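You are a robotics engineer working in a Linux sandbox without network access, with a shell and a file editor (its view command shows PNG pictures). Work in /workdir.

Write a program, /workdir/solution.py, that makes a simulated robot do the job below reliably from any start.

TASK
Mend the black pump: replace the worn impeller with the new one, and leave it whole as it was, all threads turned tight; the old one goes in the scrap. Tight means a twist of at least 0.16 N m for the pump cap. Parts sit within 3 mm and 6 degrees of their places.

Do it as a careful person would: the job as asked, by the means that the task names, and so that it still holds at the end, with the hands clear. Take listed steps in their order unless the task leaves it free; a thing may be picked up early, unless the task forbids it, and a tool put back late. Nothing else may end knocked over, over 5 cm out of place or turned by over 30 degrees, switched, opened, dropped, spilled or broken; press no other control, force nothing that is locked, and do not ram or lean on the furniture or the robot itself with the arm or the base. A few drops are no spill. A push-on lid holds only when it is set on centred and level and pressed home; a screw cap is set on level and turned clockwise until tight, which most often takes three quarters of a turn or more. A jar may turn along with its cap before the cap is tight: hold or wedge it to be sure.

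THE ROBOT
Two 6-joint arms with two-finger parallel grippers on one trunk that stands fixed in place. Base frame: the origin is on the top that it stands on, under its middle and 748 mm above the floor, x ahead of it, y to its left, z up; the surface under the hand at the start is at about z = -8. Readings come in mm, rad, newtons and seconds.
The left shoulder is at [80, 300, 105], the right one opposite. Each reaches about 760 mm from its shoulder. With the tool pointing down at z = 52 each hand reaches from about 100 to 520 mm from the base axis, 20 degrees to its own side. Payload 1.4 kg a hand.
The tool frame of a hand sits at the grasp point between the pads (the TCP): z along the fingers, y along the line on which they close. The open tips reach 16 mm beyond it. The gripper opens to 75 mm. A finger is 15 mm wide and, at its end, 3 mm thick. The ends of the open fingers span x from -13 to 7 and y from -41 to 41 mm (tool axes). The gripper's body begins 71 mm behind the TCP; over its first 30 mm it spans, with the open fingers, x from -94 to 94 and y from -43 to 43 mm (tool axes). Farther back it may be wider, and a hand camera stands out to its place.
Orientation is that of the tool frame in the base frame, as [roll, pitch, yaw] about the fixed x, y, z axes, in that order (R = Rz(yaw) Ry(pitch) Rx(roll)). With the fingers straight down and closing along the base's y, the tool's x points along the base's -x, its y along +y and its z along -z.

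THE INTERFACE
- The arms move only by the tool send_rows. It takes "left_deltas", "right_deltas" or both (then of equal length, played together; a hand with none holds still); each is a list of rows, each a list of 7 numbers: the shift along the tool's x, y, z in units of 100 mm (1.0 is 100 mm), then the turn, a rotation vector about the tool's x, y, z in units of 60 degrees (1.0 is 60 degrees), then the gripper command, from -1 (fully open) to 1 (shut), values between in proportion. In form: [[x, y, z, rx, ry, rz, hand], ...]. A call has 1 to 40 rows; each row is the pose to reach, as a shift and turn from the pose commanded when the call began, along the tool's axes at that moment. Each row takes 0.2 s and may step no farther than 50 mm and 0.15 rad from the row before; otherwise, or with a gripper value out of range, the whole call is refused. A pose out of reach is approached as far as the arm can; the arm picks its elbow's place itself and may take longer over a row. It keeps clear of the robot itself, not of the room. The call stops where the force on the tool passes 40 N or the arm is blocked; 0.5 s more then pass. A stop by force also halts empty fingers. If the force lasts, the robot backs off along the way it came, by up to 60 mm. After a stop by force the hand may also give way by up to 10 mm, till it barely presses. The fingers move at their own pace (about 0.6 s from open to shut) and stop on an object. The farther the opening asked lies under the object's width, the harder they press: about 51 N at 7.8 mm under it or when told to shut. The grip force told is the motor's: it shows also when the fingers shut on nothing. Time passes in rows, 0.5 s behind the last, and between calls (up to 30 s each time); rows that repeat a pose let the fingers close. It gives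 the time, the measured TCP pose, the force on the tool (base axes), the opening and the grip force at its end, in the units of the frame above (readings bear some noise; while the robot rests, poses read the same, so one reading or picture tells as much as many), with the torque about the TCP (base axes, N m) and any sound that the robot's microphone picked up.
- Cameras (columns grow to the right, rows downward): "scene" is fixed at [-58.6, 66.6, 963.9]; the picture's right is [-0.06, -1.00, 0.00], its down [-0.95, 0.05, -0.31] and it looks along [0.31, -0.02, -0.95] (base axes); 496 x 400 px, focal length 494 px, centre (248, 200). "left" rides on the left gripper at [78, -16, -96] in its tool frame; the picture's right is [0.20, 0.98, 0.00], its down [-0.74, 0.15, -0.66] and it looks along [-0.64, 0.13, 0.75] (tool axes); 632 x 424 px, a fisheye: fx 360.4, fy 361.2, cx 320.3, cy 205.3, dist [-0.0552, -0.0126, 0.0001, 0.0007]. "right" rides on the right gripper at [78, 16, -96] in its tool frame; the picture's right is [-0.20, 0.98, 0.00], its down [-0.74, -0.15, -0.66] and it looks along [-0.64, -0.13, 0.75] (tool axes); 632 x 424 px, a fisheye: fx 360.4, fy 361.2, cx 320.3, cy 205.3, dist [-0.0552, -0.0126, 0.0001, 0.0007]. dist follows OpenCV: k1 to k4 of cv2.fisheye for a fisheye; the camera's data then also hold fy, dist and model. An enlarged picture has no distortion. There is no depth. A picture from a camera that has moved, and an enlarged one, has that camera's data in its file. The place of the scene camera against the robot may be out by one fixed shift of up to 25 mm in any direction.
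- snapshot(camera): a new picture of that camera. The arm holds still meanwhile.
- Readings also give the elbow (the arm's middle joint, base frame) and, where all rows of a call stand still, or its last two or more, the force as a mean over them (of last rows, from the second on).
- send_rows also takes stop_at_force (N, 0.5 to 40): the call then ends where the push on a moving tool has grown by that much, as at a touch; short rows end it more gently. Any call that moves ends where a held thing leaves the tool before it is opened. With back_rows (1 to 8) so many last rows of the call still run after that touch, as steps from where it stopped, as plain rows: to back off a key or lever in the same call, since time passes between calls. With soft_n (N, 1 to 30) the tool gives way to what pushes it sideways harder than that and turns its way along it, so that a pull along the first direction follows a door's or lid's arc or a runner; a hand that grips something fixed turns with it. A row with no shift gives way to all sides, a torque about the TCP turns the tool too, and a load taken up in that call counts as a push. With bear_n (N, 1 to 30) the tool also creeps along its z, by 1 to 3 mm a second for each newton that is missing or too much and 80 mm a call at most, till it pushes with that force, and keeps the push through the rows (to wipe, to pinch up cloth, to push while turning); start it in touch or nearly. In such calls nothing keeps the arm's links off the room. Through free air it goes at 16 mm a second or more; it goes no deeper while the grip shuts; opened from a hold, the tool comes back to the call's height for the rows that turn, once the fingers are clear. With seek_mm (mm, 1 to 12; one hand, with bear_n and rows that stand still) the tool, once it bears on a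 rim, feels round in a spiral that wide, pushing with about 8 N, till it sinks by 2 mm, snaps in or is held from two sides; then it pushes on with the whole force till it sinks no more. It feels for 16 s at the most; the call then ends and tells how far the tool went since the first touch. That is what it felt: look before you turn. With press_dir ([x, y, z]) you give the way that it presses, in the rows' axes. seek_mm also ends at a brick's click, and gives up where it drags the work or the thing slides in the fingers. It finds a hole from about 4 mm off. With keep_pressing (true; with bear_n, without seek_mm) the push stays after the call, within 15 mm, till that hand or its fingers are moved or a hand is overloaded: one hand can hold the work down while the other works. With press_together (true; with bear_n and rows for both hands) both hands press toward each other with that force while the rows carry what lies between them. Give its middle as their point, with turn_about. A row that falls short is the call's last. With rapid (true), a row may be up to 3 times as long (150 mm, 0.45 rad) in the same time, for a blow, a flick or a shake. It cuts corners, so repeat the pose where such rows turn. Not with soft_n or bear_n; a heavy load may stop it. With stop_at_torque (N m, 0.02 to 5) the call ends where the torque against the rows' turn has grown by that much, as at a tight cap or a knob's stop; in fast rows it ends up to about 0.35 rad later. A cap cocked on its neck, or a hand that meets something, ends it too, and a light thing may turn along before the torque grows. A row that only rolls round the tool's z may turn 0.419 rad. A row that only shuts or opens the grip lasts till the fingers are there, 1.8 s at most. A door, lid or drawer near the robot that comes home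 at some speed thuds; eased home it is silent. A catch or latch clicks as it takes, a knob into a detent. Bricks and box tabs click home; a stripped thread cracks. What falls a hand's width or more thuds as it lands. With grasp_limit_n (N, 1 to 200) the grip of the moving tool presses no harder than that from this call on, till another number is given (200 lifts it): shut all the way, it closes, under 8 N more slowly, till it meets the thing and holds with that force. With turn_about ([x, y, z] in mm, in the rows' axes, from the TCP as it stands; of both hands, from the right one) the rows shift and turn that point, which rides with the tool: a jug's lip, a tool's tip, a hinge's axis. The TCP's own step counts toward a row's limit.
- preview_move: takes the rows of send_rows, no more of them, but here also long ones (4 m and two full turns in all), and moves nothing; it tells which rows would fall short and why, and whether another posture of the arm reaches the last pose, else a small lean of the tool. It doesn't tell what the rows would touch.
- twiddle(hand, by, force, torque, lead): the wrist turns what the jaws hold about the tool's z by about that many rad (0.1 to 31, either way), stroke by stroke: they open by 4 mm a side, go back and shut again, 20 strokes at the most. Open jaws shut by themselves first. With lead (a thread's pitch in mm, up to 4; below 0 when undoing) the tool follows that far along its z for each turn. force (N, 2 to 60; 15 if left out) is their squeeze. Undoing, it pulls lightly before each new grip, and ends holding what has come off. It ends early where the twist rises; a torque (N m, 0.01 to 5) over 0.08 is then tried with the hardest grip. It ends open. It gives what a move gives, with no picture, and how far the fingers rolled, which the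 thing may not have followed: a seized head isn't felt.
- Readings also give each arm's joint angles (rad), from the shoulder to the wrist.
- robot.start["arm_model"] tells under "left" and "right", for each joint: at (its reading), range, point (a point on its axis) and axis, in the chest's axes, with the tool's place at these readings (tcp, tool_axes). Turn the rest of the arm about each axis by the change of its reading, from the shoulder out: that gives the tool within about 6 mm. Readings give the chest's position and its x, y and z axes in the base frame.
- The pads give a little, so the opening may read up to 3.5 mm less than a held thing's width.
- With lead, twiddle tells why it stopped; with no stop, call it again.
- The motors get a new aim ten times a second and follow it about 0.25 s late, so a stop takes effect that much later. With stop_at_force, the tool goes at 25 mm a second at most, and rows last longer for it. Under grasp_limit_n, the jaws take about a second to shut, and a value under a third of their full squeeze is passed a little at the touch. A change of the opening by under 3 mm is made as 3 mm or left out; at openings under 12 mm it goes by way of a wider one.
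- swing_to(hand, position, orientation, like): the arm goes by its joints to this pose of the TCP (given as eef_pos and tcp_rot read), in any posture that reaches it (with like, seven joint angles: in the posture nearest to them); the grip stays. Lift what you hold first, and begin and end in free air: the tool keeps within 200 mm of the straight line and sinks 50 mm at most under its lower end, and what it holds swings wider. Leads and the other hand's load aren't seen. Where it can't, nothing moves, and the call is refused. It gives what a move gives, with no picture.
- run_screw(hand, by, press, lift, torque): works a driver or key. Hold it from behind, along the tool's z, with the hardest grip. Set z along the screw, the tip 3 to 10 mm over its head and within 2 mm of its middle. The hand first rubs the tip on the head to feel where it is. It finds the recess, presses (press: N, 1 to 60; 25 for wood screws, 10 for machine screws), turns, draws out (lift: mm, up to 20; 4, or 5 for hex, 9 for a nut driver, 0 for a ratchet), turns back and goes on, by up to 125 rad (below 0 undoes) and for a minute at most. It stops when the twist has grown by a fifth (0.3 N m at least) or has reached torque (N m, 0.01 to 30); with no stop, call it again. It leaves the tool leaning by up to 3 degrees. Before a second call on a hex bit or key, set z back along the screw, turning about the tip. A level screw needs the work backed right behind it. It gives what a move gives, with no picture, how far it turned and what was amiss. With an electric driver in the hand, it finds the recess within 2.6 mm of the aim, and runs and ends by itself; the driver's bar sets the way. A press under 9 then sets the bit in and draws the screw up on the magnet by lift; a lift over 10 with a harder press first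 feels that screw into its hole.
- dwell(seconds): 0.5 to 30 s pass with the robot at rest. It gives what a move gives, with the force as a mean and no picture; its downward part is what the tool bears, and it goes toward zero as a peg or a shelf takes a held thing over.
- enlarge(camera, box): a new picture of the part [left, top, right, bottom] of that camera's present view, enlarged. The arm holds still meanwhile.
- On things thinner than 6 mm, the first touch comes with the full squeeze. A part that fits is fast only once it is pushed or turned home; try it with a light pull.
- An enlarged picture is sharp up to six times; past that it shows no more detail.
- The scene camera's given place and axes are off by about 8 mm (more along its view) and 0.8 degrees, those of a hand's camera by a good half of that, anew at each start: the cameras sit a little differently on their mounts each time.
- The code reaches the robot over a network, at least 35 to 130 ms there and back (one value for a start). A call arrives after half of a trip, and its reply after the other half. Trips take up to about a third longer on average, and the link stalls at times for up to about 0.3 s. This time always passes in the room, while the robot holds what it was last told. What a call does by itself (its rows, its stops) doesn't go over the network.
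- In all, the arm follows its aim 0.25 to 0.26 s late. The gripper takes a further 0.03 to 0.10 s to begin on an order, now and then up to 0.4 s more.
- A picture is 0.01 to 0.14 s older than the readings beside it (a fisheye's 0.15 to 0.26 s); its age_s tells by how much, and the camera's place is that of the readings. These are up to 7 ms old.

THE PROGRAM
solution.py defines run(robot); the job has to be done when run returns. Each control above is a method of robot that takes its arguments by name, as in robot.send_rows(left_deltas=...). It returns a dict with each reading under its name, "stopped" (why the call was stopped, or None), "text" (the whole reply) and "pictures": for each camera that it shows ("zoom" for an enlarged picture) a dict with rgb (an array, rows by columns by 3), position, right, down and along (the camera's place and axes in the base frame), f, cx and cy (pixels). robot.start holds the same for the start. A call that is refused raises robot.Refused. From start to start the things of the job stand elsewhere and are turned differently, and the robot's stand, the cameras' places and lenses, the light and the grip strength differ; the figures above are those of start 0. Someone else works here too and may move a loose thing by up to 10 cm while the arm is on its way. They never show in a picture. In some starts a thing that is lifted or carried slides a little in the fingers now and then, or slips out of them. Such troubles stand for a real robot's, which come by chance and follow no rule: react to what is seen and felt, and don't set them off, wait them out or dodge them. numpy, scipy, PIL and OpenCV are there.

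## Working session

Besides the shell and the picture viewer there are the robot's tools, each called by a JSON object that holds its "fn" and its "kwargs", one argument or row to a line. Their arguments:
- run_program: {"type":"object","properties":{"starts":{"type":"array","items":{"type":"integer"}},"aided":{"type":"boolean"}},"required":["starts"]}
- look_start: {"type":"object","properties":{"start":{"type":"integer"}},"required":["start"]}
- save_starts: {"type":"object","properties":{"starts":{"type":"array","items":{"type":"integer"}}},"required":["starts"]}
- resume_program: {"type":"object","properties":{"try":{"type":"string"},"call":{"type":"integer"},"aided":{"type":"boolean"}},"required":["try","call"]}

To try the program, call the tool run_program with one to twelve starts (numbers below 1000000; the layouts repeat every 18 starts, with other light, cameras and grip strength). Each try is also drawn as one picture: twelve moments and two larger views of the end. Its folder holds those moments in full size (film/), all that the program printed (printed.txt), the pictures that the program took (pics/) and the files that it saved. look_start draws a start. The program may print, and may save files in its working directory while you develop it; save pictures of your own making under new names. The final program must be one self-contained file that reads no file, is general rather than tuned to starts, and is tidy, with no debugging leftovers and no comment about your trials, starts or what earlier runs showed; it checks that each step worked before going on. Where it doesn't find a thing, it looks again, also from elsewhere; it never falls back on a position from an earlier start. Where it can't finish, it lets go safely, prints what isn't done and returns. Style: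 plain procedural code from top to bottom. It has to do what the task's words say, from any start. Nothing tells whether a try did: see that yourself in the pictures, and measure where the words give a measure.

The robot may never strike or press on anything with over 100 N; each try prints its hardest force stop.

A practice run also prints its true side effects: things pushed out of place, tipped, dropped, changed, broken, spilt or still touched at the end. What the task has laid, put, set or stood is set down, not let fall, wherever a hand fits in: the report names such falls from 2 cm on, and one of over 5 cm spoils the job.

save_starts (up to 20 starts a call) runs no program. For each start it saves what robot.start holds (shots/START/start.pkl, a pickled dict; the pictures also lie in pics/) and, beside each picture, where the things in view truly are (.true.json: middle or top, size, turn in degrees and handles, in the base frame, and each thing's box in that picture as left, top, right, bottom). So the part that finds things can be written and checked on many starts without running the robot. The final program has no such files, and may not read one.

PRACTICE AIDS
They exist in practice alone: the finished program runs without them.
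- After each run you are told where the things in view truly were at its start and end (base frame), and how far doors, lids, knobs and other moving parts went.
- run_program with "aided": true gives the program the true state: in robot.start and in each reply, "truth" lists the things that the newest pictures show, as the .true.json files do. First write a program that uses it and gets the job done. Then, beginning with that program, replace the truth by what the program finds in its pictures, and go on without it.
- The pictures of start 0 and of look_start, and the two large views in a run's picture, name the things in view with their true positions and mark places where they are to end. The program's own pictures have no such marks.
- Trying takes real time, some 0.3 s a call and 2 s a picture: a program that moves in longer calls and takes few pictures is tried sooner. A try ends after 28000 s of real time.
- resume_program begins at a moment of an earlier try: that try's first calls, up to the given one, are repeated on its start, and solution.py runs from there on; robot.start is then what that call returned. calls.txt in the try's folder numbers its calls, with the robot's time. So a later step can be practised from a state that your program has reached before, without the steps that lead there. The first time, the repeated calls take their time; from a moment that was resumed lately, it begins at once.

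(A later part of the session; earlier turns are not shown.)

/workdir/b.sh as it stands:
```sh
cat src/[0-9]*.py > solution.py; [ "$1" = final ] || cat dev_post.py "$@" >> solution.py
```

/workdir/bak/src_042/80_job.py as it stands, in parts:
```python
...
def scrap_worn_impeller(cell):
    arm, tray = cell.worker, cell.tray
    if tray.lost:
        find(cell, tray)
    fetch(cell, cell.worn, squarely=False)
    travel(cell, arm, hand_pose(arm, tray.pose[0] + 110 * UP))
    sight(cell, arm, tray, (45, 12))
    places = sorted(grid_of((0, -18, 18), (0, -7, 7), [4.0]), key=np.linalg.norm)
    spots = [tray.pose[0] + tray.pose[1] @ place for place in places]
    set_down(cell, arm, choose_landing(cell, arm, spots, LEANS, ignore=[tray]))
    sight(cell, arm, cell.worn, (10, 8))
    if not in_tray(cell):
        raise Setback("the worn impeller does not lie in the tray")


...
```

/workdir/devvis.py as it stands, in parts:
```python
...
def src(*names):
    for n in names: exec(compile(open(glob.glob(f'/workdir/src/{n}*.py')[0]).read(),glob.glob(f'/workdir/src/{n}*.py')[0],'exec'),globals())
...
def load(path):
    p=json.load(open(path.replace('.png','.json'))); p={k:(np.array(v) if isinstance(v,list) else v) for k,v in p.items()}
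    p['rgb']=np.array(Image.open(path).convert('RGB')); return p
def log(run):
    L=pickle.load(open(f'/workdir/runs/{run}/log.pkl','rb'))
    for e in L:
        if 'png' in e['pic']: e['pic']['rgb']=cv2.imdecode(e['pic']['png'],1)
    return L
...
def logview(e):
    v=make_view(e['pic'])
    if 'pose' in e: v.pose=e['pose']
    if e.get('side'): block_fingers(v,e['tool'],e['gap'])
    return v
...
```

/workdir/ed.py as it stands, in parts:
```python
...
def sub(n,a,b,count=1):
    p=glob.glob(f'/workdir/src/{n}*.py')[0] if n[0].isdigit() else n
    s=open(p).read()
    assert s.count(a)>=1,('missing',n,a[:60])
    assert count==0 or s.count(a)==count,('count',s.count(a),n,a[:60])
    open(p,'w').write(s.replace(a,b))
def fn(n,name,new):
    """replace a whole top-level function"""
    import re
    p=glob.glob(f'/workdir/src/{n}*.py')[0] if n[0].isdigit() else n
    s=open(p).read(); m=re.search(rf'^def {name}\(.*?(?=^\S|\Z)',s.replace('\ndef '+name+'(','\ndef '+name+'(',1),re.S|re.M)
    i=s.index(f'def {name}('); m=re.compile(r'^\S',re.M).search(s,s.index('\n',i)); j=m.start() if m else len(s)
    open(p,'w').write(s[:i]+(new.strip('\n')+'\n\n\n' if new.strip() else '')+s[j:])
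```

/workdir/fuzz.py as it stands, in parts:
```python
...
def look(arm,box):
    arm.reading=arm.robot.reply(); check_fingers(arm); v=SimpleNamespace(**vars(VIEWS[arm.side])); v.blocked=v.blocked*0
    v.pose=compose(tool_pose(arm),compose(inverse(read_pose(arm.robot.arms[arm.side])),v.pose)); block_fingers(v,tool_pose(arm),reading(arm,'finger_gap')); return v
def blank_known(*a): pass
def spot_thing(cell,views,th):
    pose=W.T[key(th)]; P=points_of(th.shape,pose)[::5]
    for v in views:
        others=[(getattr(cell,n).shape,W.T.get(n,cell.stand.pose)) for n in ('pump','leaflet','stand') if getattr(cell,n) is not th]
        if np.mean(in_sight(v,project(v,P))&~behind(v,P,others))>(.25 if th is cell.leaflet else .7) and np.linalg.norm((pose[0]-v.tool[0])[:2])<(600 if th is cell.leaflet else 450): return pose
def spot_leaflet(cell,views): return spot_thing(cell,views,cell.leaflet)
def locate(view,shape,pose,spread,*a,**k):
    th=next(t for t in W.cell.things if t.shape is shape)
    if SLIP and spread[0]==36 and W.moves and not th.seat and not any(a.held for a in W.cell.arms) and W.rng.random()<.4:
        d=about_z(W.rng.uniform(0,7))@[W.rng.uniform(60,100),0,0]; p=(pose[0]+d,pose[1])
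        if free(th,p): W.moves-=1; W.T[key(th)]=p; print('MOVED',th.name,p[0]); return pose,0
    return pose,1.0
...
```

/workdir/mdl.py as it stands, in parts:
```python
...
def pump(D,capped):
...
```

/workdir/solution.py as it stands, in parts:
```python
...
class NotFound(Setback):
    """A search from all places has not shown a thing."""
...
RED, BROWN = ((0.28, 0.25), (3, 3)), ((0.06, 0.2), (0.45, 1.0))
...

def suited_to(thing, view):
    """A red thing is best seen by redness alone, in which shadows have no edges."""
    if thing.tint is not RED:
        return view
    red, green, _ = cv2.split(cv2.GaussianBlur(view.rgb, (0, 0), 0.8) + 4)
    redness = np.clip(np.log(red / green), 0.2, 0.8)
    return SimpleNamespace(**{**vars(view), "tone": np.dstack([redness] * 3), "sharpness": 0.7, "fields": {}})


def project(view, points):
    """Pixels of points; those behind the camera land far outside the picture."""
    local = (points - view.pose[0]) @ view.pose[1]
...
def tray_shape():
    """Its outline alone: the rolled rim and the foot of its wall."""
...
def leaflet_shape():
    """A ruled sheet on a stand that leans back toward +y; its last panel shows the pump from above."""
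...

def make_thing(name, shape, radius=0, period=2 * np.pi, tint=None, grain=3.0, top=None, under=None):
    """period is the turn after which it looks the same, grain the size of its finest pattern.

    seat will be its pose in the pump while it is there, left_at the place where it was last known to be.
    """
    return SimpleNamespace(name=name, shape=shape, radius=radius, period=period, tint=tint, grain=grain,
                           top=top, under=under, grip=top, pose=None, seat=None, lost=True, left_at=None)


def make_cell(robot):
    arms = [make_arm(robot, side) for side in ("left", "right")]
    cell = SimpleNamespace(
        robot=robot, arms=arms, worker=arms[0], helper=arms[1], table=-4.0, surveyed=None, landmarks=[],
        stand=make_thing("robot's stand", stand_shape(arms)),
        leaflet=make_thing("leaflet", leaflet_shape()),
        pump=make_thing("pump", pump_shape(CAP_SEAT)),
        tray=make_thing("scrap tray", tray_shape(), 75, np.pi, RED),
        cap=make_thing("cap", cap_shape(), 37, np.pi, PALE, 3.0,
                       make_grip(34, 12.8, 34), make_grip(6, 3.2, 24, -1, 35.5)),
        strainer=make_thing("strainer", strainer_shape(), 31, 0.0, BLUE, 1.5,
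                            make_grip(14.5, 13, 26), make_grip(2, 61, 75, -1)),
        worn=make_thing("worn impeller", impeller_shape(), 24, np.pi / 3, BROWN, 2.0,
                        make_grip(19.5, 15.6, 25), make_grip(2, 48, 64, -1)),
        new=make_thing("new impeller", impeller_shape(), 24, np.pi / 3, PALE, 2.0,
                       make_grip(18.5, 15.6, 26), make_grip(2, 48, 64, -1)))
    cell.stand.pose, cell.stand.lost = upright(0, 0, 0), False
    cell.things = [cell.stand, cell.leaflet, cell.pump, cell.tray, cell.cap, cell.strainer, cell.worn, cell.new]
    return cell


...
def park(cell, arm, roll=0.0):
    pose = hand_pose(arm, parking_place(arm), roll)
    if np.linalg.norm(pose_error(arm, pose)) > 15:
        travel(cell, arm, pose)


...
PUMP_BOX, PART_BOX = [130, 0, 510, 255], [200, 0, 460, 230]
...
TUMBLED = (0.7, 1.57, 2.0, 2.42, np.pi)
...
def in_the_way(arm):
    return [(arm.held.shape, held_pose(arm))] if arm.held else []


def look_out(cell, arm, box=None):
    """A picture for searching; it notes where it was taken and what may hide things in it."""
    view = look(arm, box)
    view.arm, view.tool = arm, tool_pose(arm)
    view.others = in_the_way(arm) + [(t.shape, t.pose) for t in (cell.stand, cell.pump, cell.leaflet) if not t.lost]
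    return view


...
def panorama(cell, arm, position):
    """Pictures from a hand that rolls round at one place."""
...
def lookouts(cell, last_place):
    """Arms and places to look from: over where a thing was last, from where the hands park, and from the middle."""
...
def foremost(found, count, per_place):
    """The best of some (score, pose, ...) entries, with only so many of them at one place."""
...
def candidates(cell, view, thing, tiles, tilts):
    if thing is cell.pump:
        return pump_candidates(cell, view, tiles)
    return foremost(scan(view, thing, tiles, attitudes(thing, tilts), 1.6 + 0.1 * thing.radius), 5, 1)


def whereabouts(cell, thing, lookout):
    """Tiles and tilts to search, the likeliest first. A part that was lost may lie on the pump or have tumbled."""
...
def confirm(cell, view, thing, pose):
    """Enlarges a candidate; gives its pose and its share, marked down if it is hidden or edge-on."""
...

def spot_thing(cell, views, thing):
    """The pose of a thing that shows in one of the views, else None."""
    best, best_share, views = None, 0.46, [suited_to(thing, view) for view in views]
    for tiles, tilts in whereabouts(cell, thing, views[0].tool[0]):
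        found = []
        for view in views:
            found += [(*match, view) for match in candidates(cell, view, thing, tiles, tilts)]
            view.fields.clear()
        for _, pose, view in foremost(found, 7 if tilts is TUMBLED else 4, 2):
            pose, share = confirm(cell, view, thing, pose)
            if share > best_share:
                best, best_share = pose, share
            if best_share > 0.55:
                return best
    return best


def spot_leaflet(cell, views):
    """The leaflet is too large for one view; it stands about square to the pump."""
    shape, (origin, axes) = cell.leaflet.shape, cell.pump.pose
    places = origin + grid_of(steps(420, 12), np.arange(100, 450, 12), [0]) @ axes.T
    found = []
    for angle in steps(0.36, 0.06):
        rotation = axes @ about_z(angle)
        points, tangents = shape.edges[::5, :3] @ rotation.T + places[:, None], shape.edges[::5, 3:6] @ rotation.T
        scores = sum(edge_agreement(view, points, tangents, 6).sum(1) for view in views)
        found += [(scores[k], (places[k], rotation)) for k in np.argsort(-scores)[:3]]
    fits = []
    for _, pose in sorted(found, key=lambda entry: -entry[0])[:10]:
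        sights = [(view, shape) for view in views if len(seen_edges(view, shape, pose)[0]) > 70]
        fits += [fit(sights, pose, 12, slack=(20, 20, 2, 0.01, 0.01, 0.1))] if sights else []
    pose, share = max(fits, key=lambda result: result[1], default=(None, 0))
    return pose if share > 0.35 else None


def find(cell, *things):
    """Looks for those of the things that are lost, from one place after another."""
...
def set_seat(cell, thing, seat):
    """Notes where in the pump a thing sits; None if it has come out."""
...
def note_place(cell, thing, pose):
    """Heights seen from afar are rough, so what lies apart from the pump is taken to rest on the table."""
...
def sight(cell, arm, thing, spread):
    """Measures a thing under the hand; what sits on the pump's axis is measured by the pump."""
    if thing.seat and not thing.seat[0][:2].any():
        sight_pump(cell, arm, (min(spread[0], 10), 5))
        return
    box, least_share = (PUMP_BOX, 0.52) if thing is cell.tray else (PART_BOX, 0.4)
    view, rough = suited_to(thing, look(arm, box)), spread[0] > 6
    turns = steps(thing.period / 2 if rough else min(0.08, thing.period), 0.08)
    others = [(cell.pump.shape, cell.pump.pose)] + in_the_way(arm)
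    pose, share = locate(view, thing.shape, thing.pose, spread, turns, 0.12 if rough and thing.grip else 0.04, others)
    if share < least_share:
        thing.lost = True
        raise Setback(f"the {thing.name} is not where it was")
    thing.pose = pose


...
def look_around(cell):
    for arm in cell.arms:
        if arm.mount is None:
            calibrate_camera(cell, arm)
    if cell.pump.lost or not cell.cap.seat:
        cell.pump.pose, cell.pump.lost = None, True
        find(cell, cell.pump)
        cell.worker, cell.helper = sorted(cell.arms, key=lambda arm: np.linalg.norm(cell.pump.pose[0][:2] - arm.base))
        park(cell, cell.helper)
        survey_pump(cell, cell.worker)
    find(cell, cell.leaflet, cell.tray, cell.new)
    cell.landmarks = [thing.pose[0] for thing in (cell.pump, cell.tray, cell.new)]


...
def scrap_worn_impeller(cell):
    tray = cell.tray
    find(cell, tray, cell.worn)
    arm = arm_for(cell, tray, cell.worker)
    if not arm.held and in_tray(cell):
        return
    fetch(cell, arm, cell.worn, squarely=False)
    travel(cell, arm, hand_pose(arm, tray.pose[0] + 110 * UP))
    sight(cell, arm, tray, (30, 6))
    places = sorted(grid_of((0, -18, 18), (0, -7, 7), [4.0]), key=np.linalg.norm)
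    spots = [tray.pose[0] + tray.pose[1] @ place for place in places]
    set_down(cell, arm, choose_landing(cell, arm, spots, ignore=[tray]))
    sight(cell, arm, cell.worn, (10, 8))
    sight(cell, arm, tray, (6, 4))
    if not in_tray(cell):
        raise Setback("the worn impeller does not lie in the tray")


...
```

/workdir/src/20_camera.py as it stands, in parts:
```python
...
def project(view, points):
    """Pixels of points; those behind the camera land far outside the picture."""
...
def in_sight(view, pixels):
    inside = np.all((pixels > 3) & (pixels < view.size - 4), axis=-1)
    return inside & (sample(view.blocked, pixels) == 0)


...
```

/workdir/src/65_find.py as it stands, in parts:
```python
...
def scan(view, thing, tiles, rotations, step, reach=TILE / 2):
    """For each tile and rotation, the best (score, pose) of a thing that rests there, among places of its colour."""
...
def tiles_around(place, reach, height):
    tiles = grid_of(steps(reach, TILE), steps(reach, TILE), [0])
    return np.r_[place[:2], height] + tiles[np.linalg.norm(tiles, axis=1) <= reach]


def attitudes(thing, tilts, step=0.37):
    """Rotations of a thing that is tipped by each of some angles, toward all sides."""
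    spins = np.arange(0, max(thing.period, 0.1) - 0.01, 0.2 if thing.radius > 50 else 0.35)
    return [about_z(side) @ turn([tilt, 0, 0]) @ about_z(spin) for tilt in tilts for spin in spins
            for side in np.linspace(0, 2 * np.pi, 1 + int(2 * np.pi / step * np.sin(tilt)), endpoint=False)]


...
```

View /tmp/m1.png

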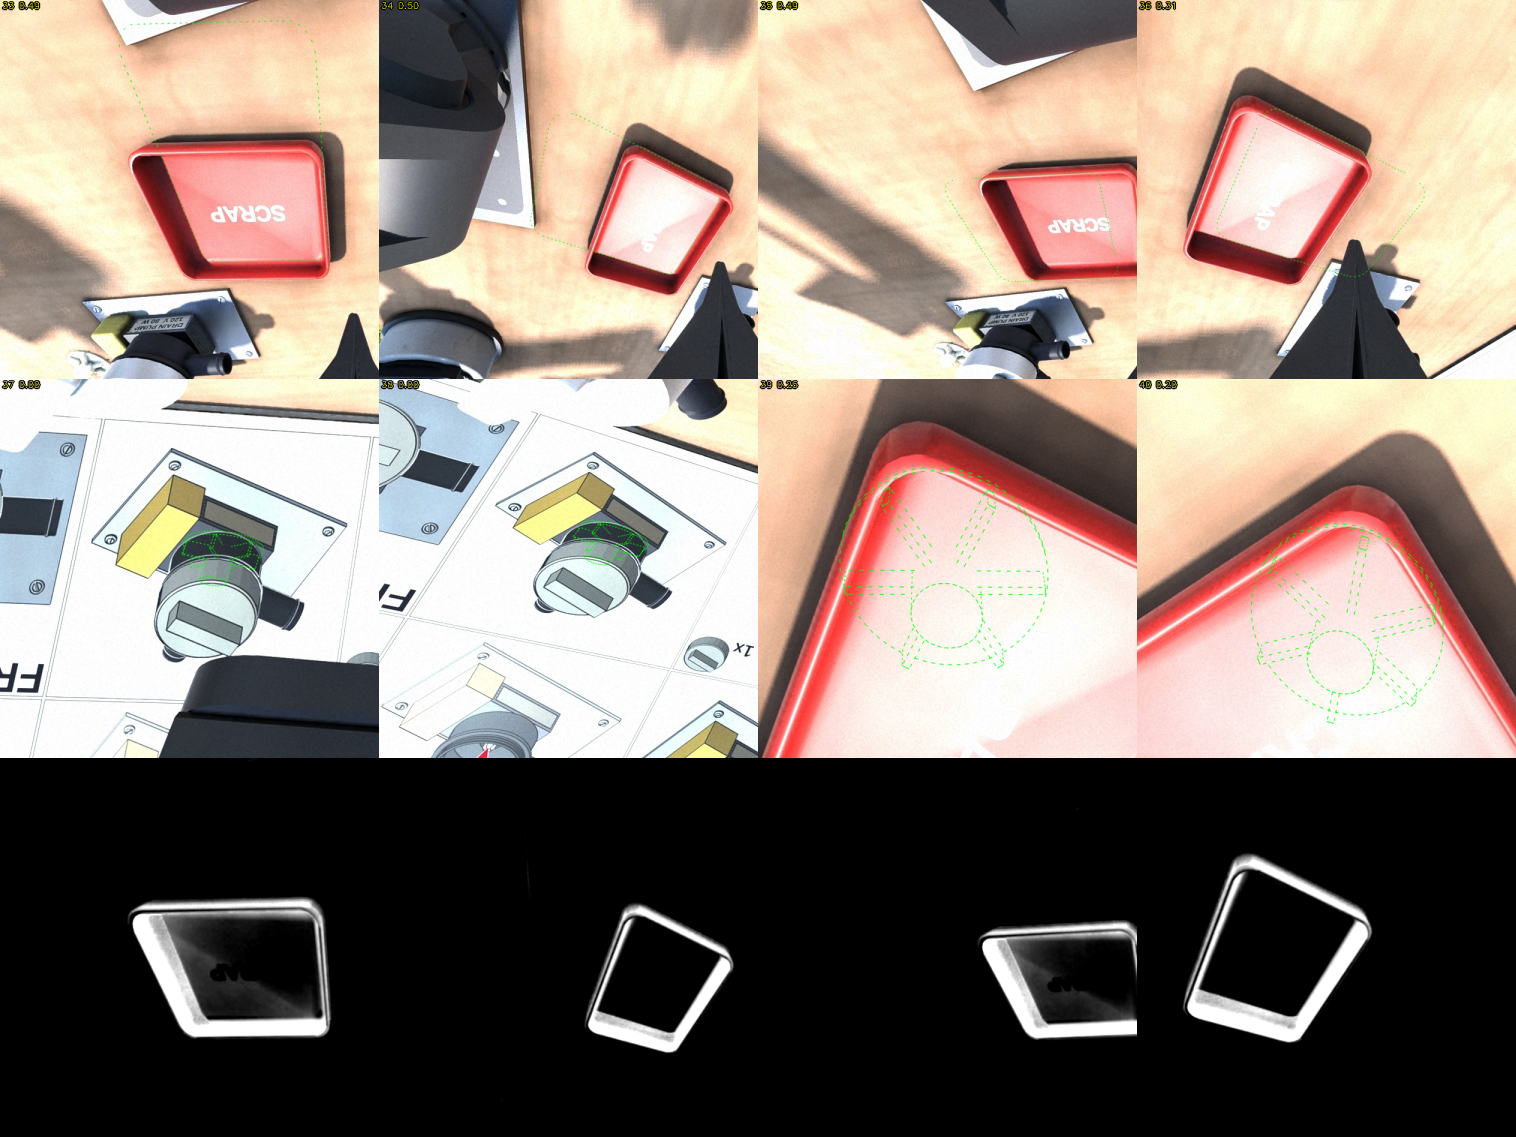

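```bash
cd /workdir && cat > /tmp/st2.py <<'E'
import glob,re,numpy as np,json
false=[];true=[]
for f in sorted(glob.glob('runs/0[6-9]*/dev.txt')):
    if int(f[5:8])<66: continue
    conf=[]
    for l in open(f):
        m=re.search(r'confirm (\w+)\s+\[(.*?)\] t(\d+) ([\d.]+)',l)
        if m: conf.append((m[1],np.array(m[2].split(),float),int(m[3]),float(m[4])))
        m=re.search(r'found (.*?) \[(.*?)\] y(-?\d+)t(\d+) T\[(.*?)\]y(-?\d+)t(\d+)',l)
        if m:
            t=np.array(eval(m[5]),float)
            for n,p,tl,s in conf:
                if n[:3]==m[1][:3]: (true if np.linalg.norm(p[:2]-t[:2])<50 else false).append((n,s,tl,f[5:-8].replace('_start','/')))
            conf=[c for c in conf if c[0][:3]!=m[1][:3]]
print('false',sorted(false,key=lambda r:-r[1]))
print('true weak',sorted([t for t in true if t[1]<.56],key=lambda r:r[1]))
print(len(true))
tl={}
for f in glob.glob('shots/*/pics/*.true.json'):
    for t in json.load(open(f))['things']:
        if t['name']=='new impeller': tl[f.split('/')[1]]=t.get('tilt')
print(len(tl),set(tl.values()))
E
python3 /tmp/st2.py
```

```text
false [('cap', 0.5, 1, '080/71'), ('cap', 0.49, 16, '080/71'), ('cap', 0.49, 17, '080/71'), ('cap', 0.47, 8, '083/71'), ('cap', 0.44, 153, '083/71'), ('cap', 0.43, 10, '080/71'), ('pump', 0.42, 3, '073/546'), ('worn', 0.42, 178, '079/64'), ('cap', 0.42, 50, '083/71')]
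true weak [('worn', 0.46, 149, '079/64'), ('pump', 0.48, 1, '066/131'), ('pump', 0.49, 1, '066/131'), ('scra', 0.49, 2, '085/155'), ('pump', 0.51, 1, '066/131'), ('pump', 0.51, 1, '066/131'), ('new', 0.51, 0, '077/137'), ('pump', 0.52, 1, '066/131'), ('new', 0.52, 0, '073/514'), ('pump', 0.53, 1, '066/131'), ('pump', 0.53, 1, '066/131'), ('new', 0.53, 0, '073/594'), ('pump', 0.53, 3, '075/139'), ('pump', 0.53, 3, '075/139'), ('pump', 0.53, 3, '077/139'), ('pump', 0.53, 3, '077/139'), ('pump', 0.54, 4, '066/131'), ('pump', 0.54, 4, '066/131'), ('pump', 0.54, 1, '066/131'), ('pump', 0.54, 1, '066/131'), ('new', 0.54, 0, '073/514'), ('new', 0.54, 0, '073/558'), ('new', 0.54, 1, '077/145'), ('new', 0.54, 0, '077/147'), ('pump', 0.55, 0, '066/131'), ('pump', 0.55, 1, '066/131'), ('pump', 0.55, 1, '073/539'), ('new', 0.55, 1, '077/139')]
107
116 {0}
```

```bash
cd /workdir && cat ed.py && cat > /tmp/e.py <<'E'
exec(open('/workdir/ed.py').read())
fn('20','suited_to','''def suited_to(thing, view):
    """A red thing is best seen by redness alone, in which shadows have no edges; glare within it counts as red."""
    if thing.tint is not RED:
        return view
    red, green, _ = cv2.split(cv2.GaussianBlur(view.rgb, (0, 0), 0.8) + 4)
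    redness, rgb = np.clip(np.log(red / green), 0.2, 0.8), view.rgb.copy()
    for patch in cv2.findContours((redness > 0.5).astype(np.uint8), cv2.RETR_EXTERNAL, cv2.CHAIN_APPROX_SIMPLE)[0]:
        cv2.fillConvexPoly(rgb, cv2.convexHull(patch), (200, 50, 50))
    changes = {"rgb": rgb, "tone": np.dstack([redness] * 3), "sharpness": 0.7, "fields": {}}
    return SimpleNamespace(**{**vars(view), **changes})
''')
fn('50','make_thing','''def make_thing(name, shape, radius=0, period=2 * np.pi, tint=None, grain=3.0, top=None, under=None, sure=0.5):
    """period is the turn after which it looks the same, grain the size of its finest pattern.

    sure is the share of its edges that has to show for a match to be trusted.
    seat will be its pose in the pump while it is there, left_at the place where it was last known to be.
    """
    return SimpleNamespace(name=name, shape=shape, radius=radius, period=period, tint=tint, grain=grain, sure=sure,
                           top=top, under=under, grip=top, pose=None, seat=None, lost=True, left_at=None)
''')
sub('50','make_thing("leaflet", leaflet_shape())','make_thing("leaflet", leaflet_shape(), sure=0.35)')
sub('50','tray_shape(), 75, np.pi, RED)','tray_shape(), 75, np.pi, RED, sure=0.62)')
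fn('65','spot_thing','''def spot_thing(cell, views, thing):
    """The pose and share of the best match of a thing in any of the views."""
    best, views = (None, 0.0), [suited_to(thing, view) for view in views]
    for tiles, tilts in whereabouts(cell, thing, views[0].tool[0]):
        found = []
        for view in views:
            found += [(*match, view) for match in candidates(cell, view, thing, tiles, tilts)]
            view.fields.clear()
        for _, pose, view in foremost(found, 7 if tilts is TUMBLED else 4, 2):
            best = max(best, confirm(cell, view, thing, pose), key=lambda match: match[1])
            if best[1] > thing.sure + 0.05:
                return best
    return best
''')
sub('65','''    pose, share = max(fits, key=lambda result: result[1], default=(None, 0))
    return pose if share > 0.35 else None
''','''    return max(fits, key=lambda match: match[1], default=(None, 0.0))
''')
fn('65','find','''def find(cell, thing):
    """Looks for a lost thing from one place after another; a doubtful match is taken only if none is better."""
    if not thing.lost:
        return
    set_seat(cell, thing, None)
    best = None, thing.sure - 0.04
    for arm, position in lookouts(cell, thing.left_at):
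        views = panorama(cell, arm, position)
        if views:
            spotted = spot_leaflet(cell, views) if thing is cell.leaflet else spot_thing(cell, views, thing)
            best = max(best, spotted, key=lambda match: match[1])
        park(cell, cell.helper)
        if best[1] > thing.sure:
            break
    if best[0] is None:
        raise NotFound(f"the {thing.name} is nowhere to be seen")
    note_place(cell, thing, best[0])
''')
sub('70','''    box, least_share = (PUMP_BOX, 0.52) if thing is cell.tray else (PART_BOX, 0.4)
    view, rough = suited_to(thing, look(arm, box)), spread[0] > 6
''','''    view, rough = suited_to(thing, look_out(cell, arm, PART_BOX if thing.grip else PUMP_BOX)), spread[0] > 6
''')
sub('70','''    others = [(cell.pump.shape, cell.pump.pose)] + in_the_way(arm)
    pose, share = locate(view, thing.shape, thing.pose, spread, turns, 0.12 if rough and thing.grip else 0.04, others)
    if share < least_share:
''','''    lean = 0.12 if rough and thing.grip else 0.04
    pose, share = locate(view, thing.shape, thing.pose, spread, turns, lean, view.others)
    if share < thing.sure - 0.1:
''')
sub('80','''    find(cell, cell.leaflet, cell.tray, cell.new)
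''','''    for thing in (cell.leaflet, cell.tray, cell.new):
        find(cell, thing)
''')
sub('80','''    find(cell, tray, cell.worn)
''','''    find(cell, tray)
    find(cell, cell.worn)
''')
E
python3 /tmp/e.py && grep -n "find(" src/*.py fuzz.py && sh b.sh final && python3 lint.py; diff bak/final_084.py solution.py | grep -c '^[<>]'
```

```text
import glob
def sub(n,a,b,count=1):
    p=glob.glob(f'/workdir/src/{n}*.py')[0] if n[0].isdigit() else n
    s=open(p).read()
    assert s.count(a)>=1,('missing',n,a[:60])
    assert count==0 or s.count(a)==count,('count',s.count(a),n,a[:60])
    open(p,'w').write(s.replace(a,b))
def fn(n,name,new):
    """replace a whole top-level function"""
    import re
    p=glob.glob(f'/workdir/src/{n}*.py')[0] if n[0].isdigit() else n
    s=open(p).read(); m=re.search(rf'^def {name}\(.*?(?=^\S|\Z)',s.replace('\ndef '+name+'(','\ndef '+name+'(',1),re.S|re.M)
    i=s.index(f'def {name}('); m=re.compile(r'^\S',re.M).search(s,s.index('\n',i)); j=m.start() if m else len(s)
    open(p,'w').write(s[:i]+(new.strip('\n')+'\n\n\n' if new.strip() else '')+s[j:])
src/65_find.py:229:def find(cell, thing):
src/70_skills.py:230:    find(cell, thing)
src/80_job.py:208:        find(cell, cell.pump)
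src/80_job.py:213:        find(cell, thing)
src/80_job.py:219:    find(cell, thing)
src/80_job.py:233:    find(cell, tray)
src/80_job.py:234:    find(cell, cell.worn)
src/80_job.py:272:    find(cell, cap)
unused attr None
1934 lines
76
```

```bash
cd /workdir && cat > /tmp/t2.py <<'E'
exec(open('/workdir/devvis.py').read()); src('50','55','60','65')
tray=make_thing("scrap tray", tray_shape(), 75, np.pi, RED)
for run in ['085_start155']+[r.split('/')[1] for r in sorted(glob.glob('runs/07[37]_*/log.pkl'))]:
    L=log(run); T=[t for e in L for t in e['truth'] if t['name']=='scrap'][0]
    E=[e for e in L if e['pic'].get('model')=='fisheye' and 'pose' in e][:21]; out=[]
    for e in E:
        v=logview(e); v.others=[]
        if not in_sight(v,project(v,np.array([T['centre']],float)))[0]: continue
        v=suited_to(tray,v); f=foremost(scan(v,tray,tiles_around(e['tool'][0],600,-4),attitudes(tray,[0]),9.1),1,1)
        if f: out.append((round(f[0][0]),round(np.linalg.norm(f[0][1][0][:2]-T['centre'][:2]))))
    print(run,sorted(out)[::-1][:4])
E
python3 /tmp/t2.py; python3 fuzz.py 1800 1836 -s | tail -3
```

```text
085_start155 [(275, 7), (258, 8), (257, 6), (245, 8)]
073_start506 [(233, 10), (220, 11), (141, 51), (122, 3)]
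073_start514 [(216, 21), (215, 4), (214, 26), (208, 21)]
073_start515 [(262, 9), (253, 10), (238, 15), (227, 7)]
073_start530 [(228, 16), (221, 9), (206, 13), (203, 14)]
073_start538 [(168, 13), (156, 12), (155, 12), (152, 25)]
073_start539 [(227, 20), (224, 23), (202, 8), (186, 8)]
073_start546 [(209, 0), (204, 1), (197, 18), (188, 17)]
073_start548 [(234, 16), (208, 10), (204, 14), (199, 13)]
073_start550 [(245, 26), (245, 26), (240, 25), (238, 10)]
073_start558 [(248, 1), (227, 10), (210, 0), (193, 12)]
073_start586 [(228, 5), (227, 26), (226, 3), (223, 26)]
073_start594 [(299, 1), (277, 10), (253, 1), (225, 1)]
077_start126 [(244, 1), (236, 10), (197, 1), (186, 9)]
077_start137 [(285, 10), (277, 9), (275, 6), (250, 15)]
077_start138 [(225, 16), (225, 15), (188, 27), (171, 40)]
077_start139 [(249, 18), (249, 4), (243, 16), (239, 3)]
077_start144 [(237, 1), (221, 9), (196, 1), (164, 9)]
077_start145 [(271, 17), (252, 2), (242, 18), (242, 8)]
077_start147 [(239, 15), (224, 14), (207, 8), (206, 10)]
077_start520 [(206, 37), (203, 14), (200, 32), (199, 33)]
FAIL 1834 pump[ 318. -154.]y-84 tray[369. 121.] new[417. -55.] leaf[601. -63.] CRASH Traceback (most recent call last): |   File "/workdir/fuzz.py", line 125, in one |     try: run(r) |          ~~~^^^ |   File "<string>", line 1929, in run |   File "<string>", line 1902, in persist |   File "<string>", line 1806, in look_around |   
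FAIL 1835 pump[ 353. -236.]y-46 tray[ 147. -111.] new[ 405. -123.] leaf[559. -36.] CRASH Traceback (most recent call last): |   File "/workdir/fuzz.py", line 125, in one |     try: run(r) |          ~~~^^^ |   File "<string>", line 1929, in run |   File "<string>", line 1902, in persist |   File "<string>", line 1806, in look_around 
0 of 36
```

```bash
cd /workdir && grep -n "spot_\|def sight\|look_out" fuzz.py
```

```text
100:def spot_thing(cell,views,th):
105:def spot_leaflet(cell,views): return spot_thing(cell,views,cell.leaflet)
```

```bash
cd /workdir && sed -n 78,112p fuzz.py | cut -c1-220
```

```text
                t=getattr(cell,name); tp=W.T.get(name,t.pose)
                if distance_to(t.shape.solids,tp,links(a,q)[3:]).min()<33: s.notes.add('LINK hits '+name)
                if distance_to(t.shape.solids,tp,HAND_BODY@pose[1].T+pose[0]).min()<1 and s.rows>25: s.notes.add(f'HAND hits {name} {k} {pose[0]//25*25} known={not t.lost} in '+[f.name for f in traceback.extract_stack()]
            if th and SLIP and not th.seat and W.slips and np.linalg.norm((pose[0]-W.T['pump'][0])[:2])>125 and W.rng.random()<.02:
                p=compose(pose,real.hold); p=upright(*(p[0][:2]+W.rng.normal(0,25,2)),W.T['pump'][0][2],heading(p[1]))
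                if free(th,p): W.slips-=1; W.T[key(th)]=p; s.gap[k]=0; s.held[k]=None; print('SLIP',th.name,p[0]); s.aim[k]=s.q[k]; return dict(s.reply(),stopped='slip')
        want=(1-rows[-1][6])*37.5
        if want>1: s.gap[k]=want
        elif W.closing: s.gap[k]=W.closing.grip.width
        elif not real.held: s.gap[k]=0
        return s.reply(text)
def key(th): return next(k for k,v in vars(W.cell).items() if v is th)
def free(th,p): return all(distance_to(t.shape.solids,W.T.get(key(t),t.pose),p[0][None]+(0,0,2)).min()>th.radius+12 and np.linalg.norm(W.T.get(key(t),t.pose)[0]-p[0])>50 for t in W.cell.things if t is not th and t.pose a
make_cell0=make_cell
def make_cell(r): W.cell=make_cell0(r); return W.cell
def friction_lag(arm,q): return np.zeros(6)
def calibrate_camera(cell,arm): park(cell,arm); arm.mount=upright(0,0,0)
VIEWS={k:make_view(START['pictures'][k]) for k in ('left','right')}
def look(arm,box):
    arm.reading=arm.robot.reply(); check_fingers(arm); v=SimpleNamespace(**vars(VIEWS[arm.side])); v.blocked=v.blocked*0
    v.pose=compose(tool_pose(arm),compose(inverse(read_pose(arm.robot.arms[arm.side])),v.pose)); block_fingers(v,tool_pose(arm),reading(arm,'finger_gap')); return v
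def blank_known(*a): pass
def spot_thing(cell,views,th):
    pose=W.T[key(th)]; P=points_of(th.shape,pose)[::5]
    for v in views:
        others=[(getattr(cell,n).shape,W.T.get(n,cell.stand.pose)) for n in ('pump','leaflet','stand') if getattr(cell,n) is not th]
        if np.mean(in_sight(v,project(v,P))&~behind(v,P,others))>(.25 if th is cell.leaflet else .7) and np.linalg.norm((pose[0]-v.tool[0])[:2])<(600 if th is cell.leaflet else 450): return pose
def spot_leaflet(cell,views): return spot_thing(cell,views,cell.leaflet)
def locate(view,shape,pose,spread,*a,**k):
    th=next(t for t in W.cell.things if t.shape is shape)
    if SLIP and spread[0]==36 and W.moves and not th.seat and not any(a.held for a in W.cell.arms) and W.rng.random()<.4:
        d=about_z(W.rng.uniform(0,7))@[W.rng.uniform(60,100),0,0]; p=(pose[0]+d,pose[1])
        if free(th,p): W.moves-=1; W.T[key(th)]=p; print('MOVED',th.name,p[0]); return pose,0
    return pose,1.0
_close=close_on
```

```bash
cd /workdir && python3 - <<'E'
exec(open('/workdir/ed.py').read())
sub('fuzz.py','(600 if th is cell.leaflet else 450): return pose\n','(600 if th is cell.leaflet else 450): return pose,1.0\n    return None,0.0\n')
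E
timeout 560 python3 fuzz.py 1800 1836 -s | tail -4 | cut -c1-300
```

```text
36 of 36
```

```bash
cd /workdir && cp -r src bak/src_086 && sh b.sh
```

```text
(no output)
```

{"fn": "run_program", "kwargs": {
  "starts": [155,131,152,514,539,546,558,594,137,147],
  "aided": true
}}

```text
start 155: the program ran to its end; ended at 1050 s after 891 calls; force stops 0; side effects: none; picture: runs/086_start155/film.png
truly, at the start (base frame, mm): new impeller middle [340.0, -76.0, 4.0], turned 152.0 degrees; pump cap middle [313.0, 73.0, 87.0], turned 123.0 degrees; scrap tray top [205.0, 211.0, -4.0], turned -101.0 degrees; scrap middle [205.0, 211.0, 5.0], turned -101.0 degrees; leaflet middle [590.0, -62.0, 125.0], turned -114.0 degrees
truly, at the end (base frame, mm): pump cap middle [313.0, 73.0, 86.0], turned -129.0 degrees; worn impeller middle [209.0, 215.0, 8.0], turned -88.0 degrees; scrap tray top [205.0, 211.0, -4.0], turned -101.0 degrees; scrap middle [205.0, 211.0, 5.0], turned -101.0 degrees; leaflet middle [590.0, -62.0, 125.0], turned -114.0 degrees
The pump is mended. [1198s cpu 148, 4 pecks, 110 pics]

start 131: the program ran to its end; ended at 1005 s after 918 calls; force stops 0; side effects: none; picture: runs/086_start131/film.png
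truly, at the start (base frame, mm): new impeller middle [494.0, -201.0, 5.0], turned -81.0 degrees; pump cap middle [351.0, -176.0, 86.0], turned -46.0 degrees; scrap tray top [125.0, -84.0, -3.0], turned -29.0 degrees; leaflet middle [579.0, -8.0, 125.0], turned -50.0 degrees; scrap middle [125.0, -84.0, 5.0], turned -29.0 degrees
truly, at the end (base frame, mm): new impeller middle [351.0, -176.0, 50.0], turned -166.0 degrees; pump cap middle [351.0, -176.0, 86.0], turned -47.0 degrees; worn impeller middle [127.0, -80.0, 9.0], turned 1.0 degrees; scrap tray top [125.0, -83.0, -3.0], turned -29.0 degrees; scrap middle [125.0, -83.0, 5.0], turned -29.0 degrees
The pump is mended. [1172s cpu 146, 3 pecks, 122 pics]

start 152: the program ran to its end; ended at 772 s after 688 calls; force stops 0; side effects: none; picture: runs/086_start152/film.png
truly, at the start (base frame, mm): new impeller middle [242.0, -56.0, 8.0], turned 75.0 degrees; pump cap middle [281.0, 121.0, 89.0], turned -130.0 degrees; scrap tray top [441.0, 334.0, 0.0], turned -156.0 degrees; scrap middle [441.0, 334.0, 8.0], turned -156.0 degrees; leaflet middle [529.0, -59.0, 128.0], turned -120.0 degrees
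truly, at the end (base frame, mm): pump cap middle [281.0, 121.0, 89.0], turned -130.0 degrees; worn impeller middle [441.0, 336.0, 12.0], turned -88.0 degrees; scrap tray top [441.0, 334.0, 0.0], turned -156.0 degrees; scrap middle [441.0, 334.0, 8.0], turned -156.0 degrees; leaflet middle [529.0, -59.0, 128.0], turned -120.0 degrees
The pump is mended. [908s cpu 86, 3 pecks, 83 pics]

start 514: the program ran to its end; ended at 798 s after 705 calls; force stops 0; side effects: none; picture: runs/086_start514/film.png
truly, at the start (base frame, mm): new impeller middle [226.0, -76.0, 11.0], turned 131.0 degrees; pump cap middle [282.0, 118.0, 93.0], turned 8.0 degrees; scrap tray top [439.0, 244.0, 3.0], turned -161.0 degrees; scrap middle [439.0, 244.0, 11.0], turned -161.0 degrees; leaflet middle [513.0, -60.0, 131.0], turned -148.0 degrees
truly, at the end (base frame, mm): pump cap middle [282.0, 118.0, 92.0], turned -137.0 degrees; worn impeller middle [439.0, 245.0, 15.0], turned -101.0 degrees; scrap tray top [439.0, 244.0, 3.0], turned -161.0 degrees; scrap middle [439.0, 244.0, 11.0], turned -161.0 degrees; leaflet middle [513.0, -60.0, 131.0], turned -148.0 degrees
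The pump is mended. [891s cpu 86, 3 pecks, 84 pics]

start 539: the program ran to its end; ended at 839 s after 774 calls; force stops 0; side effects: none; picture: runs/086_start539/film.png
truly, at the start (base frame, mm): new impeller middle [405.0, -123.0, 2.0], turned -130.0 degrees; pump cap middle [353.0, -236.0, 85.0], turned 93.0 degrees; scrap tray top [147.0, -111.0, -6.0], turned -21.0 degrees; leaflet middle [559.0, -36.0, 123.0], turned -39.0 degrees; scrap middle [147.0, -111.0, 3.0], turned -21.0 degrees
truly, at the end (base frame, mm): pump cap middle [353.0, -236.0, 84.0], turned -85.0 degrees; worn impeller middle [148.0, -110.0, 6.0], turned 15.0 degrees; scrap tray top [147.0, -111.0, -6.0], turned -21.0 degrees; scrap middle [147.0, -111.0, 3.0], turned -21.0 degrees; leaflet middle [559.0, -36.0, 123.0], turned -39.0 degrees
The pump is mended. [975s cpu 98, 5 pecks, 94 pics]

start 546: the program ran to its end; ended at 934 s after 811 calls; force stops 0; side effects: none; picture: runs/086_start546/film.png
truly, at the start (base frame, mm): new impeller middle [349.0, -457.0, 11.0], turned 100.0 degrees; pump cap middle [246.0, -289.0, 93.0], turned -88.0 degrees; scrap tray top [121.0, -136.0, 3.0], turned -94.0 degrees; leaflet middle [525.0, -250.0, 132.0], turned -91.0 degrees; scrap middle [121.0, -136.0, 12.0], turned -94.0 degrees; enamel mug middle [574.0, 603.0, 39.0], turned -48.0 degrees
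truly, at the end (base frame, mm): pump cap middle [246.0, -289.0, 93.0], turned -88.0 degrees; worn impeller middle [122.0, -136.0, 15.0], turned -28.0 degrees; scrap tray top [121.0, -136.0, 3.0], turned -94.0 degrees; scrap middle [121.0, -136.0, 12.0], turned -94.0 degrees; leaflet middle [525.0, -250.0, 132.0], turned -91.0 degrees
The pump is mended. [1082s cpu 122, 4 pecks, 101 pics]

start 558: the program ran to its end; ended at 882 s after 772 calls; force stops 0; side effects: none; picture: runs/086_start558/film.png
truly, at the start (base frame, mm): new impeller middle [253.0, -163.0, 4.0], turned 133.0 degrees; pump cap middle [287.0, 86.0, 86.0], turned -56.0 degrees; scrap tray top [191.0, 251.0, -4.0], turned -117.0 degrees; scrap middle [191.0, 251.0, 5.0], turned -117.0 degrees; leaflet middle [571.0, 74.0, 125.0], turned -102.0 degrees
truly, at the end (base frame, mm): pump cap middle [287.0, 86.0, 86.0], turned -96.0 degrees; worn impeller middle [192.0, 252.0, 8.0], turned -58.0 degrees; scrap tray top [191.0, 251.0, -4.0], turned -117.0 degrees; scrap middle [191.0, 251.0, 5.0], turned -117.0 degrees; leaflet middle [571.0, 74.0, 125.0], turned -102.0 degrees
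417#335 MOVED pump cap [388.0, 282.0, 14.0] [438.0, 322.0, 14.0] 0 | 450#365 OOR row 3 (row 3: the arm would meet the robot's body; short by 4.0 mm and 0.017 rad | 450#366 OOR row 1 (row 1: the arm would meet the robot's body; short by 7.0 mm and 0.017 rad | The pump is mended. [993s cpu 96, 3 pecks, 92 pics]

start 594: the program ran to its end; ended at 874 s after 803 calls; force stops 0; side effects: none; picture: runs/086_start594/film.png
truly, at the start (base frame, mm): new impeller middle [253.0, -163.0, 4.0], turned 133.0 degrees; pump cap middle [287.0, 86.0, 86.0], turned -56.0 degrees; scrap tray top [191.0, 251.0, -4.0], turned -117.0 degrees; scrap middle [191.0, 251.0, 5.0], turned -117.0 degrees; leaflet middle [571.0, 74.0, 125.0], turned -102.0 degrees
truly, at the end (base frame, mm): pump cap middle [287.0, 86.0, 86.0], turned -96.0 degrees; worn impeller middle [191.0, 253.0, 8.0], turned -57.0 degrees; scrap tray top [191.0, 251.0, -4.0], turned -117.0 degrees; scrap middle [191.0, 251.0, 5.0], turned -117.0 degrees; leaflet middle [571.0, 74.0, 125.0], turned -102.0 degrees
The pump is mended. [1003s cpu 100, 4 pecks, 96 pics]

start 137: the program ran to its end; ended at 908 s after 818 calls; force stops 0; side effects: none; picture: runs/086_start137/film.png
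truly, at the start (base frame, mm): new impeller middle [340.0, -76.0, 4.0], turned 152.0 degrees; pump cap middle [313.0, 73.0, 87.0], turned 123.0 degrees; scrap tray top [205.0, 211.0, -4.0], turned -101.0 degrees; scrap middle [205.0, 211.0, 5.0], turned -101.0 degrees; leaflet middle [590.0, -62.0, 125.0], turned -114.0 degrees
truly, at the end (base frame, mm): coin strainer middle [314.0, 73.0, 73.0], turned -133.0 degrees; pump cap middle [313.0, 73.0, 86.0], turned -101.0 degrees; worn impeller middle [205.0, 212.0, 8.0], turned -86.0 degrees; scrap tray top [205.0, 211.0, -4.0], turned -101.0 degrees; scrap middle [205.0, 211.0, 5.0], turned -101.0 degrees; leaflet middle [590.0, -62.0, 125.0], turned -114.0 degrees
536#452 MOVED coin strainer [198.0, 3.0, 2.0] [188.0, 54.0, 2.0] 0 | 537#453 MOVED coin strainer [188.0, 54.0, 2.0] [181.0, 89.0, 2.0] 0 | Setback: the strainer is not where it was | The pump is mended. [1036s cpu 118, 3 pecks, 98 pics]

start 147: the program ran to its end; ended at 937 s after 826 calls; force stops 0; side effects: none; picture: runs/086_start147/film.png
truly, at the start (base frame, mm): new impeller middle [511.0, -306.0, 3.0], turned 14.0 degrees; pump cap middle [402.0, -195.0, 84.0], turned -40.0 degrees; scrap tray top [232.0, -121.0, -5.0], turned -22.0 degrees; scrap middle [232.0, -121.0, 3.0], turned -22.0 degrees; leaflet middle [476.0, -28.0, 124.0], turned -44.0 degrees
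truly, at the end (base frame, mm): pump cap middle [402.0, -195.0, 84.0], turned -40.0 degrees; worn impeller middle [234.0, -119.0, 7.0], turned -14.0 degrees; scrap tray top [232.0, -121.0, -5.0], turned -22.0 degrees; scrap middle [232.0, -121.0, 3.0], turned -22.0 degrees; leaflet middle [476.0, -28.0, 124.0], turned -44.0 degrees
358#279 STOP the held thing left the tool | Setback: the cap has left the fingers | The pump is mended. [1096s cpu 133, 3 pecks, 98 pics]
```

```bash
cd /workdir && for s in 155 539; do tail -n 14 runs/086_start$s/dev.txt | cut -c1-110; done; sed -i "s/not in ('061'.*: continue/not in ('086',): continue/" /tmp/st.py; python3 /tmp/st.py; grep -c panorama runs/086*/dev.txt | tr '\n' ' '; grep -h "confirm\|found\|panor" runs/086_start155/dev.txt | cut -c1-110
```

```text
770#627  press 12 [ 1.1  1.6 68.5] 14.3 T[313, 73, 73]y-96t0
775#630 let go strainer [318.3  74.5  72. ] T[313, 73, 73]y-96t0
776#632 seated [-0.1  0.6 69.9][-0.3 -0.   0.4] 0.72 T[313, 73, 73]y-96t0
776#633 take left cap T[412, 225, 14]y-10t0
803#658 hold cap [-0.9 -0.4  0.2][0.2 0.2 0.4] T[413, 225, 44]y-10t0
811#664 hold cap [0.2 0.1 0.2][-0.3 -0.3 -0. ] T[313, 72, 110]y-97t1
829#682  press 9 [ 0.2  0.4 78.6] 9.2 T[313, 74, 93]y-97t4
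840#693 let go cap [317.4  77.6  79.4] T[313, 73, 92]y-137t0
891#743 let go cap [316.9  77.8  78.7] T[313, 73, 90]y41t0
939#790 let go cap [318.6  79.3  76.9] T[313, 73, 89]y-136t0
990#839 let go cap [317.4  78.6  75.1] T[313, 73, 87]y43t0
1034#882  tight 0.8 T[313, 73, 86]y-129t0
1038#885 let go cap [315.6  75.8  74.1] T[313, 73, 86]y-129t0
The pump is mended.
576#508 let go strainer [ 334.8 -244.7   64.3] T[354, -237, 71]y-45t0
577#510 seated [ 1.   0.7 69.9][-0.4 -0.1 -0.2] 0.72 T[354, -237, 71]y-45t0
577#511 take right cap T[393, -397, 12]y-13t0
604#539 hold cap [0.5 0.  0.4][ 0.1 -0.1  0.1] T[393, -398, 41]y-13t0
610#544 hold cap [ 0.2 -0.2  0.1][-0. -0.  0.] T[353, -236, 115]y-44t1
628#565  press 9 [ 0.1  0.1 76.7] 9.7 T[352, -236, 91]y-44t4
639#576 let go cap [ 333.4 -244.1   71.6] T[353, -236, 90]y-84t0
681#620 let go cap [ 333.8 -246.1   69.6] T[353, -236, 88]y98t0
724#664 let go cap [ 333.8 -246.4   68.3] T[353, -236, 87]y-79t0
767#709 let go cap [ 333.6 -245.4   66.5] T[353, -236, 85]y97t0
810#753 let go cap [ 334.2 -247.2   65.2] T[353, -236, 84]y-79t0
827#766  tight 1.03 T[353, -236, 84]y-85t0
830#769 let go cap [ 333.3 -245.4   66.3] T[353, -236, 84]y-85t0
The pump is mended.
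scrap tray 10 err pct [ 4.5  6.7 13. ] share pct [0.73  0.739 0.82  0.84 ]
new impeller 10 err pct [ 4. 21. 21.] share pct [0.51   0.528  0.5575 0.585 ]
   ('086_start131', 21, -62, 0.66, 2)
   ('086_start137', 2, 60, 0.51, 1)
   ('086_start155', 21, 58, 0.58, 1)
   ('086_start514', 3, 60, 0.55, 1)
   ('086_start594', 5, 59, 0.53, 1)
leaflet 10 err pct [ 4.  13.7 47. ] share pct [0. 0. 0. 0.]
   ('086_start155', 47, 3, 0, 0)
runs/086_start131/dev.txt:7 runs/086_start137/dev.txt:5 runs/086_start147/dev.txt:5 runs/086_start152/dev.txt:4 runs/086_start155/dev.txt:6 runs/086_start514/dev.txt:4 runs/086_start539/dev.txt:4 runs/086_start546/dev.txt:5 runs/086_start558/dev.txt:4 runs/086_start594/dev.txt:4 46#53 panorama left [210.  297.4 165. ] 7 to pic 10
129#109 panorama right [ 205.7 -264.5  165. ] 7 to pic 21
160#114  confirm pump [321.8  58.1 -15.4] t3 0.56 pic 22
160#114 found pump [321.8  58.1 -15.4] y-99t3 T[313, 73, 87]y123t0
215#165 panorama left [210.  297.4 165. ] 7 to pic 32
215#165 found leaflet [598.5 -10.2   4.1] y-111t0 T[590, -62, 125]y-114t0
251#203 panorama left [210.  297.4 165. ] 7 to pic 39
264#209  confirm scra [207.7 213.8  -8.8] t3 0.84 pic 40
264#209 found scrap tray [207.7 213.8  -8.8] y79t3 T[205, 211, 5]y-101t0
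289#245 panorama left [210.  297.4 165. ] 7 to pic 47
356#300 panorama right [ 205.7 -264.5  165. ] 7 to pic 58
370#304  confirm new  [346.3 -92.4 -13.4] t1 0.58 pic 59
377#307 found new impeller [346.3 -92.4 -13.4] y30t1 T[340, -76, 4]y152t0
```

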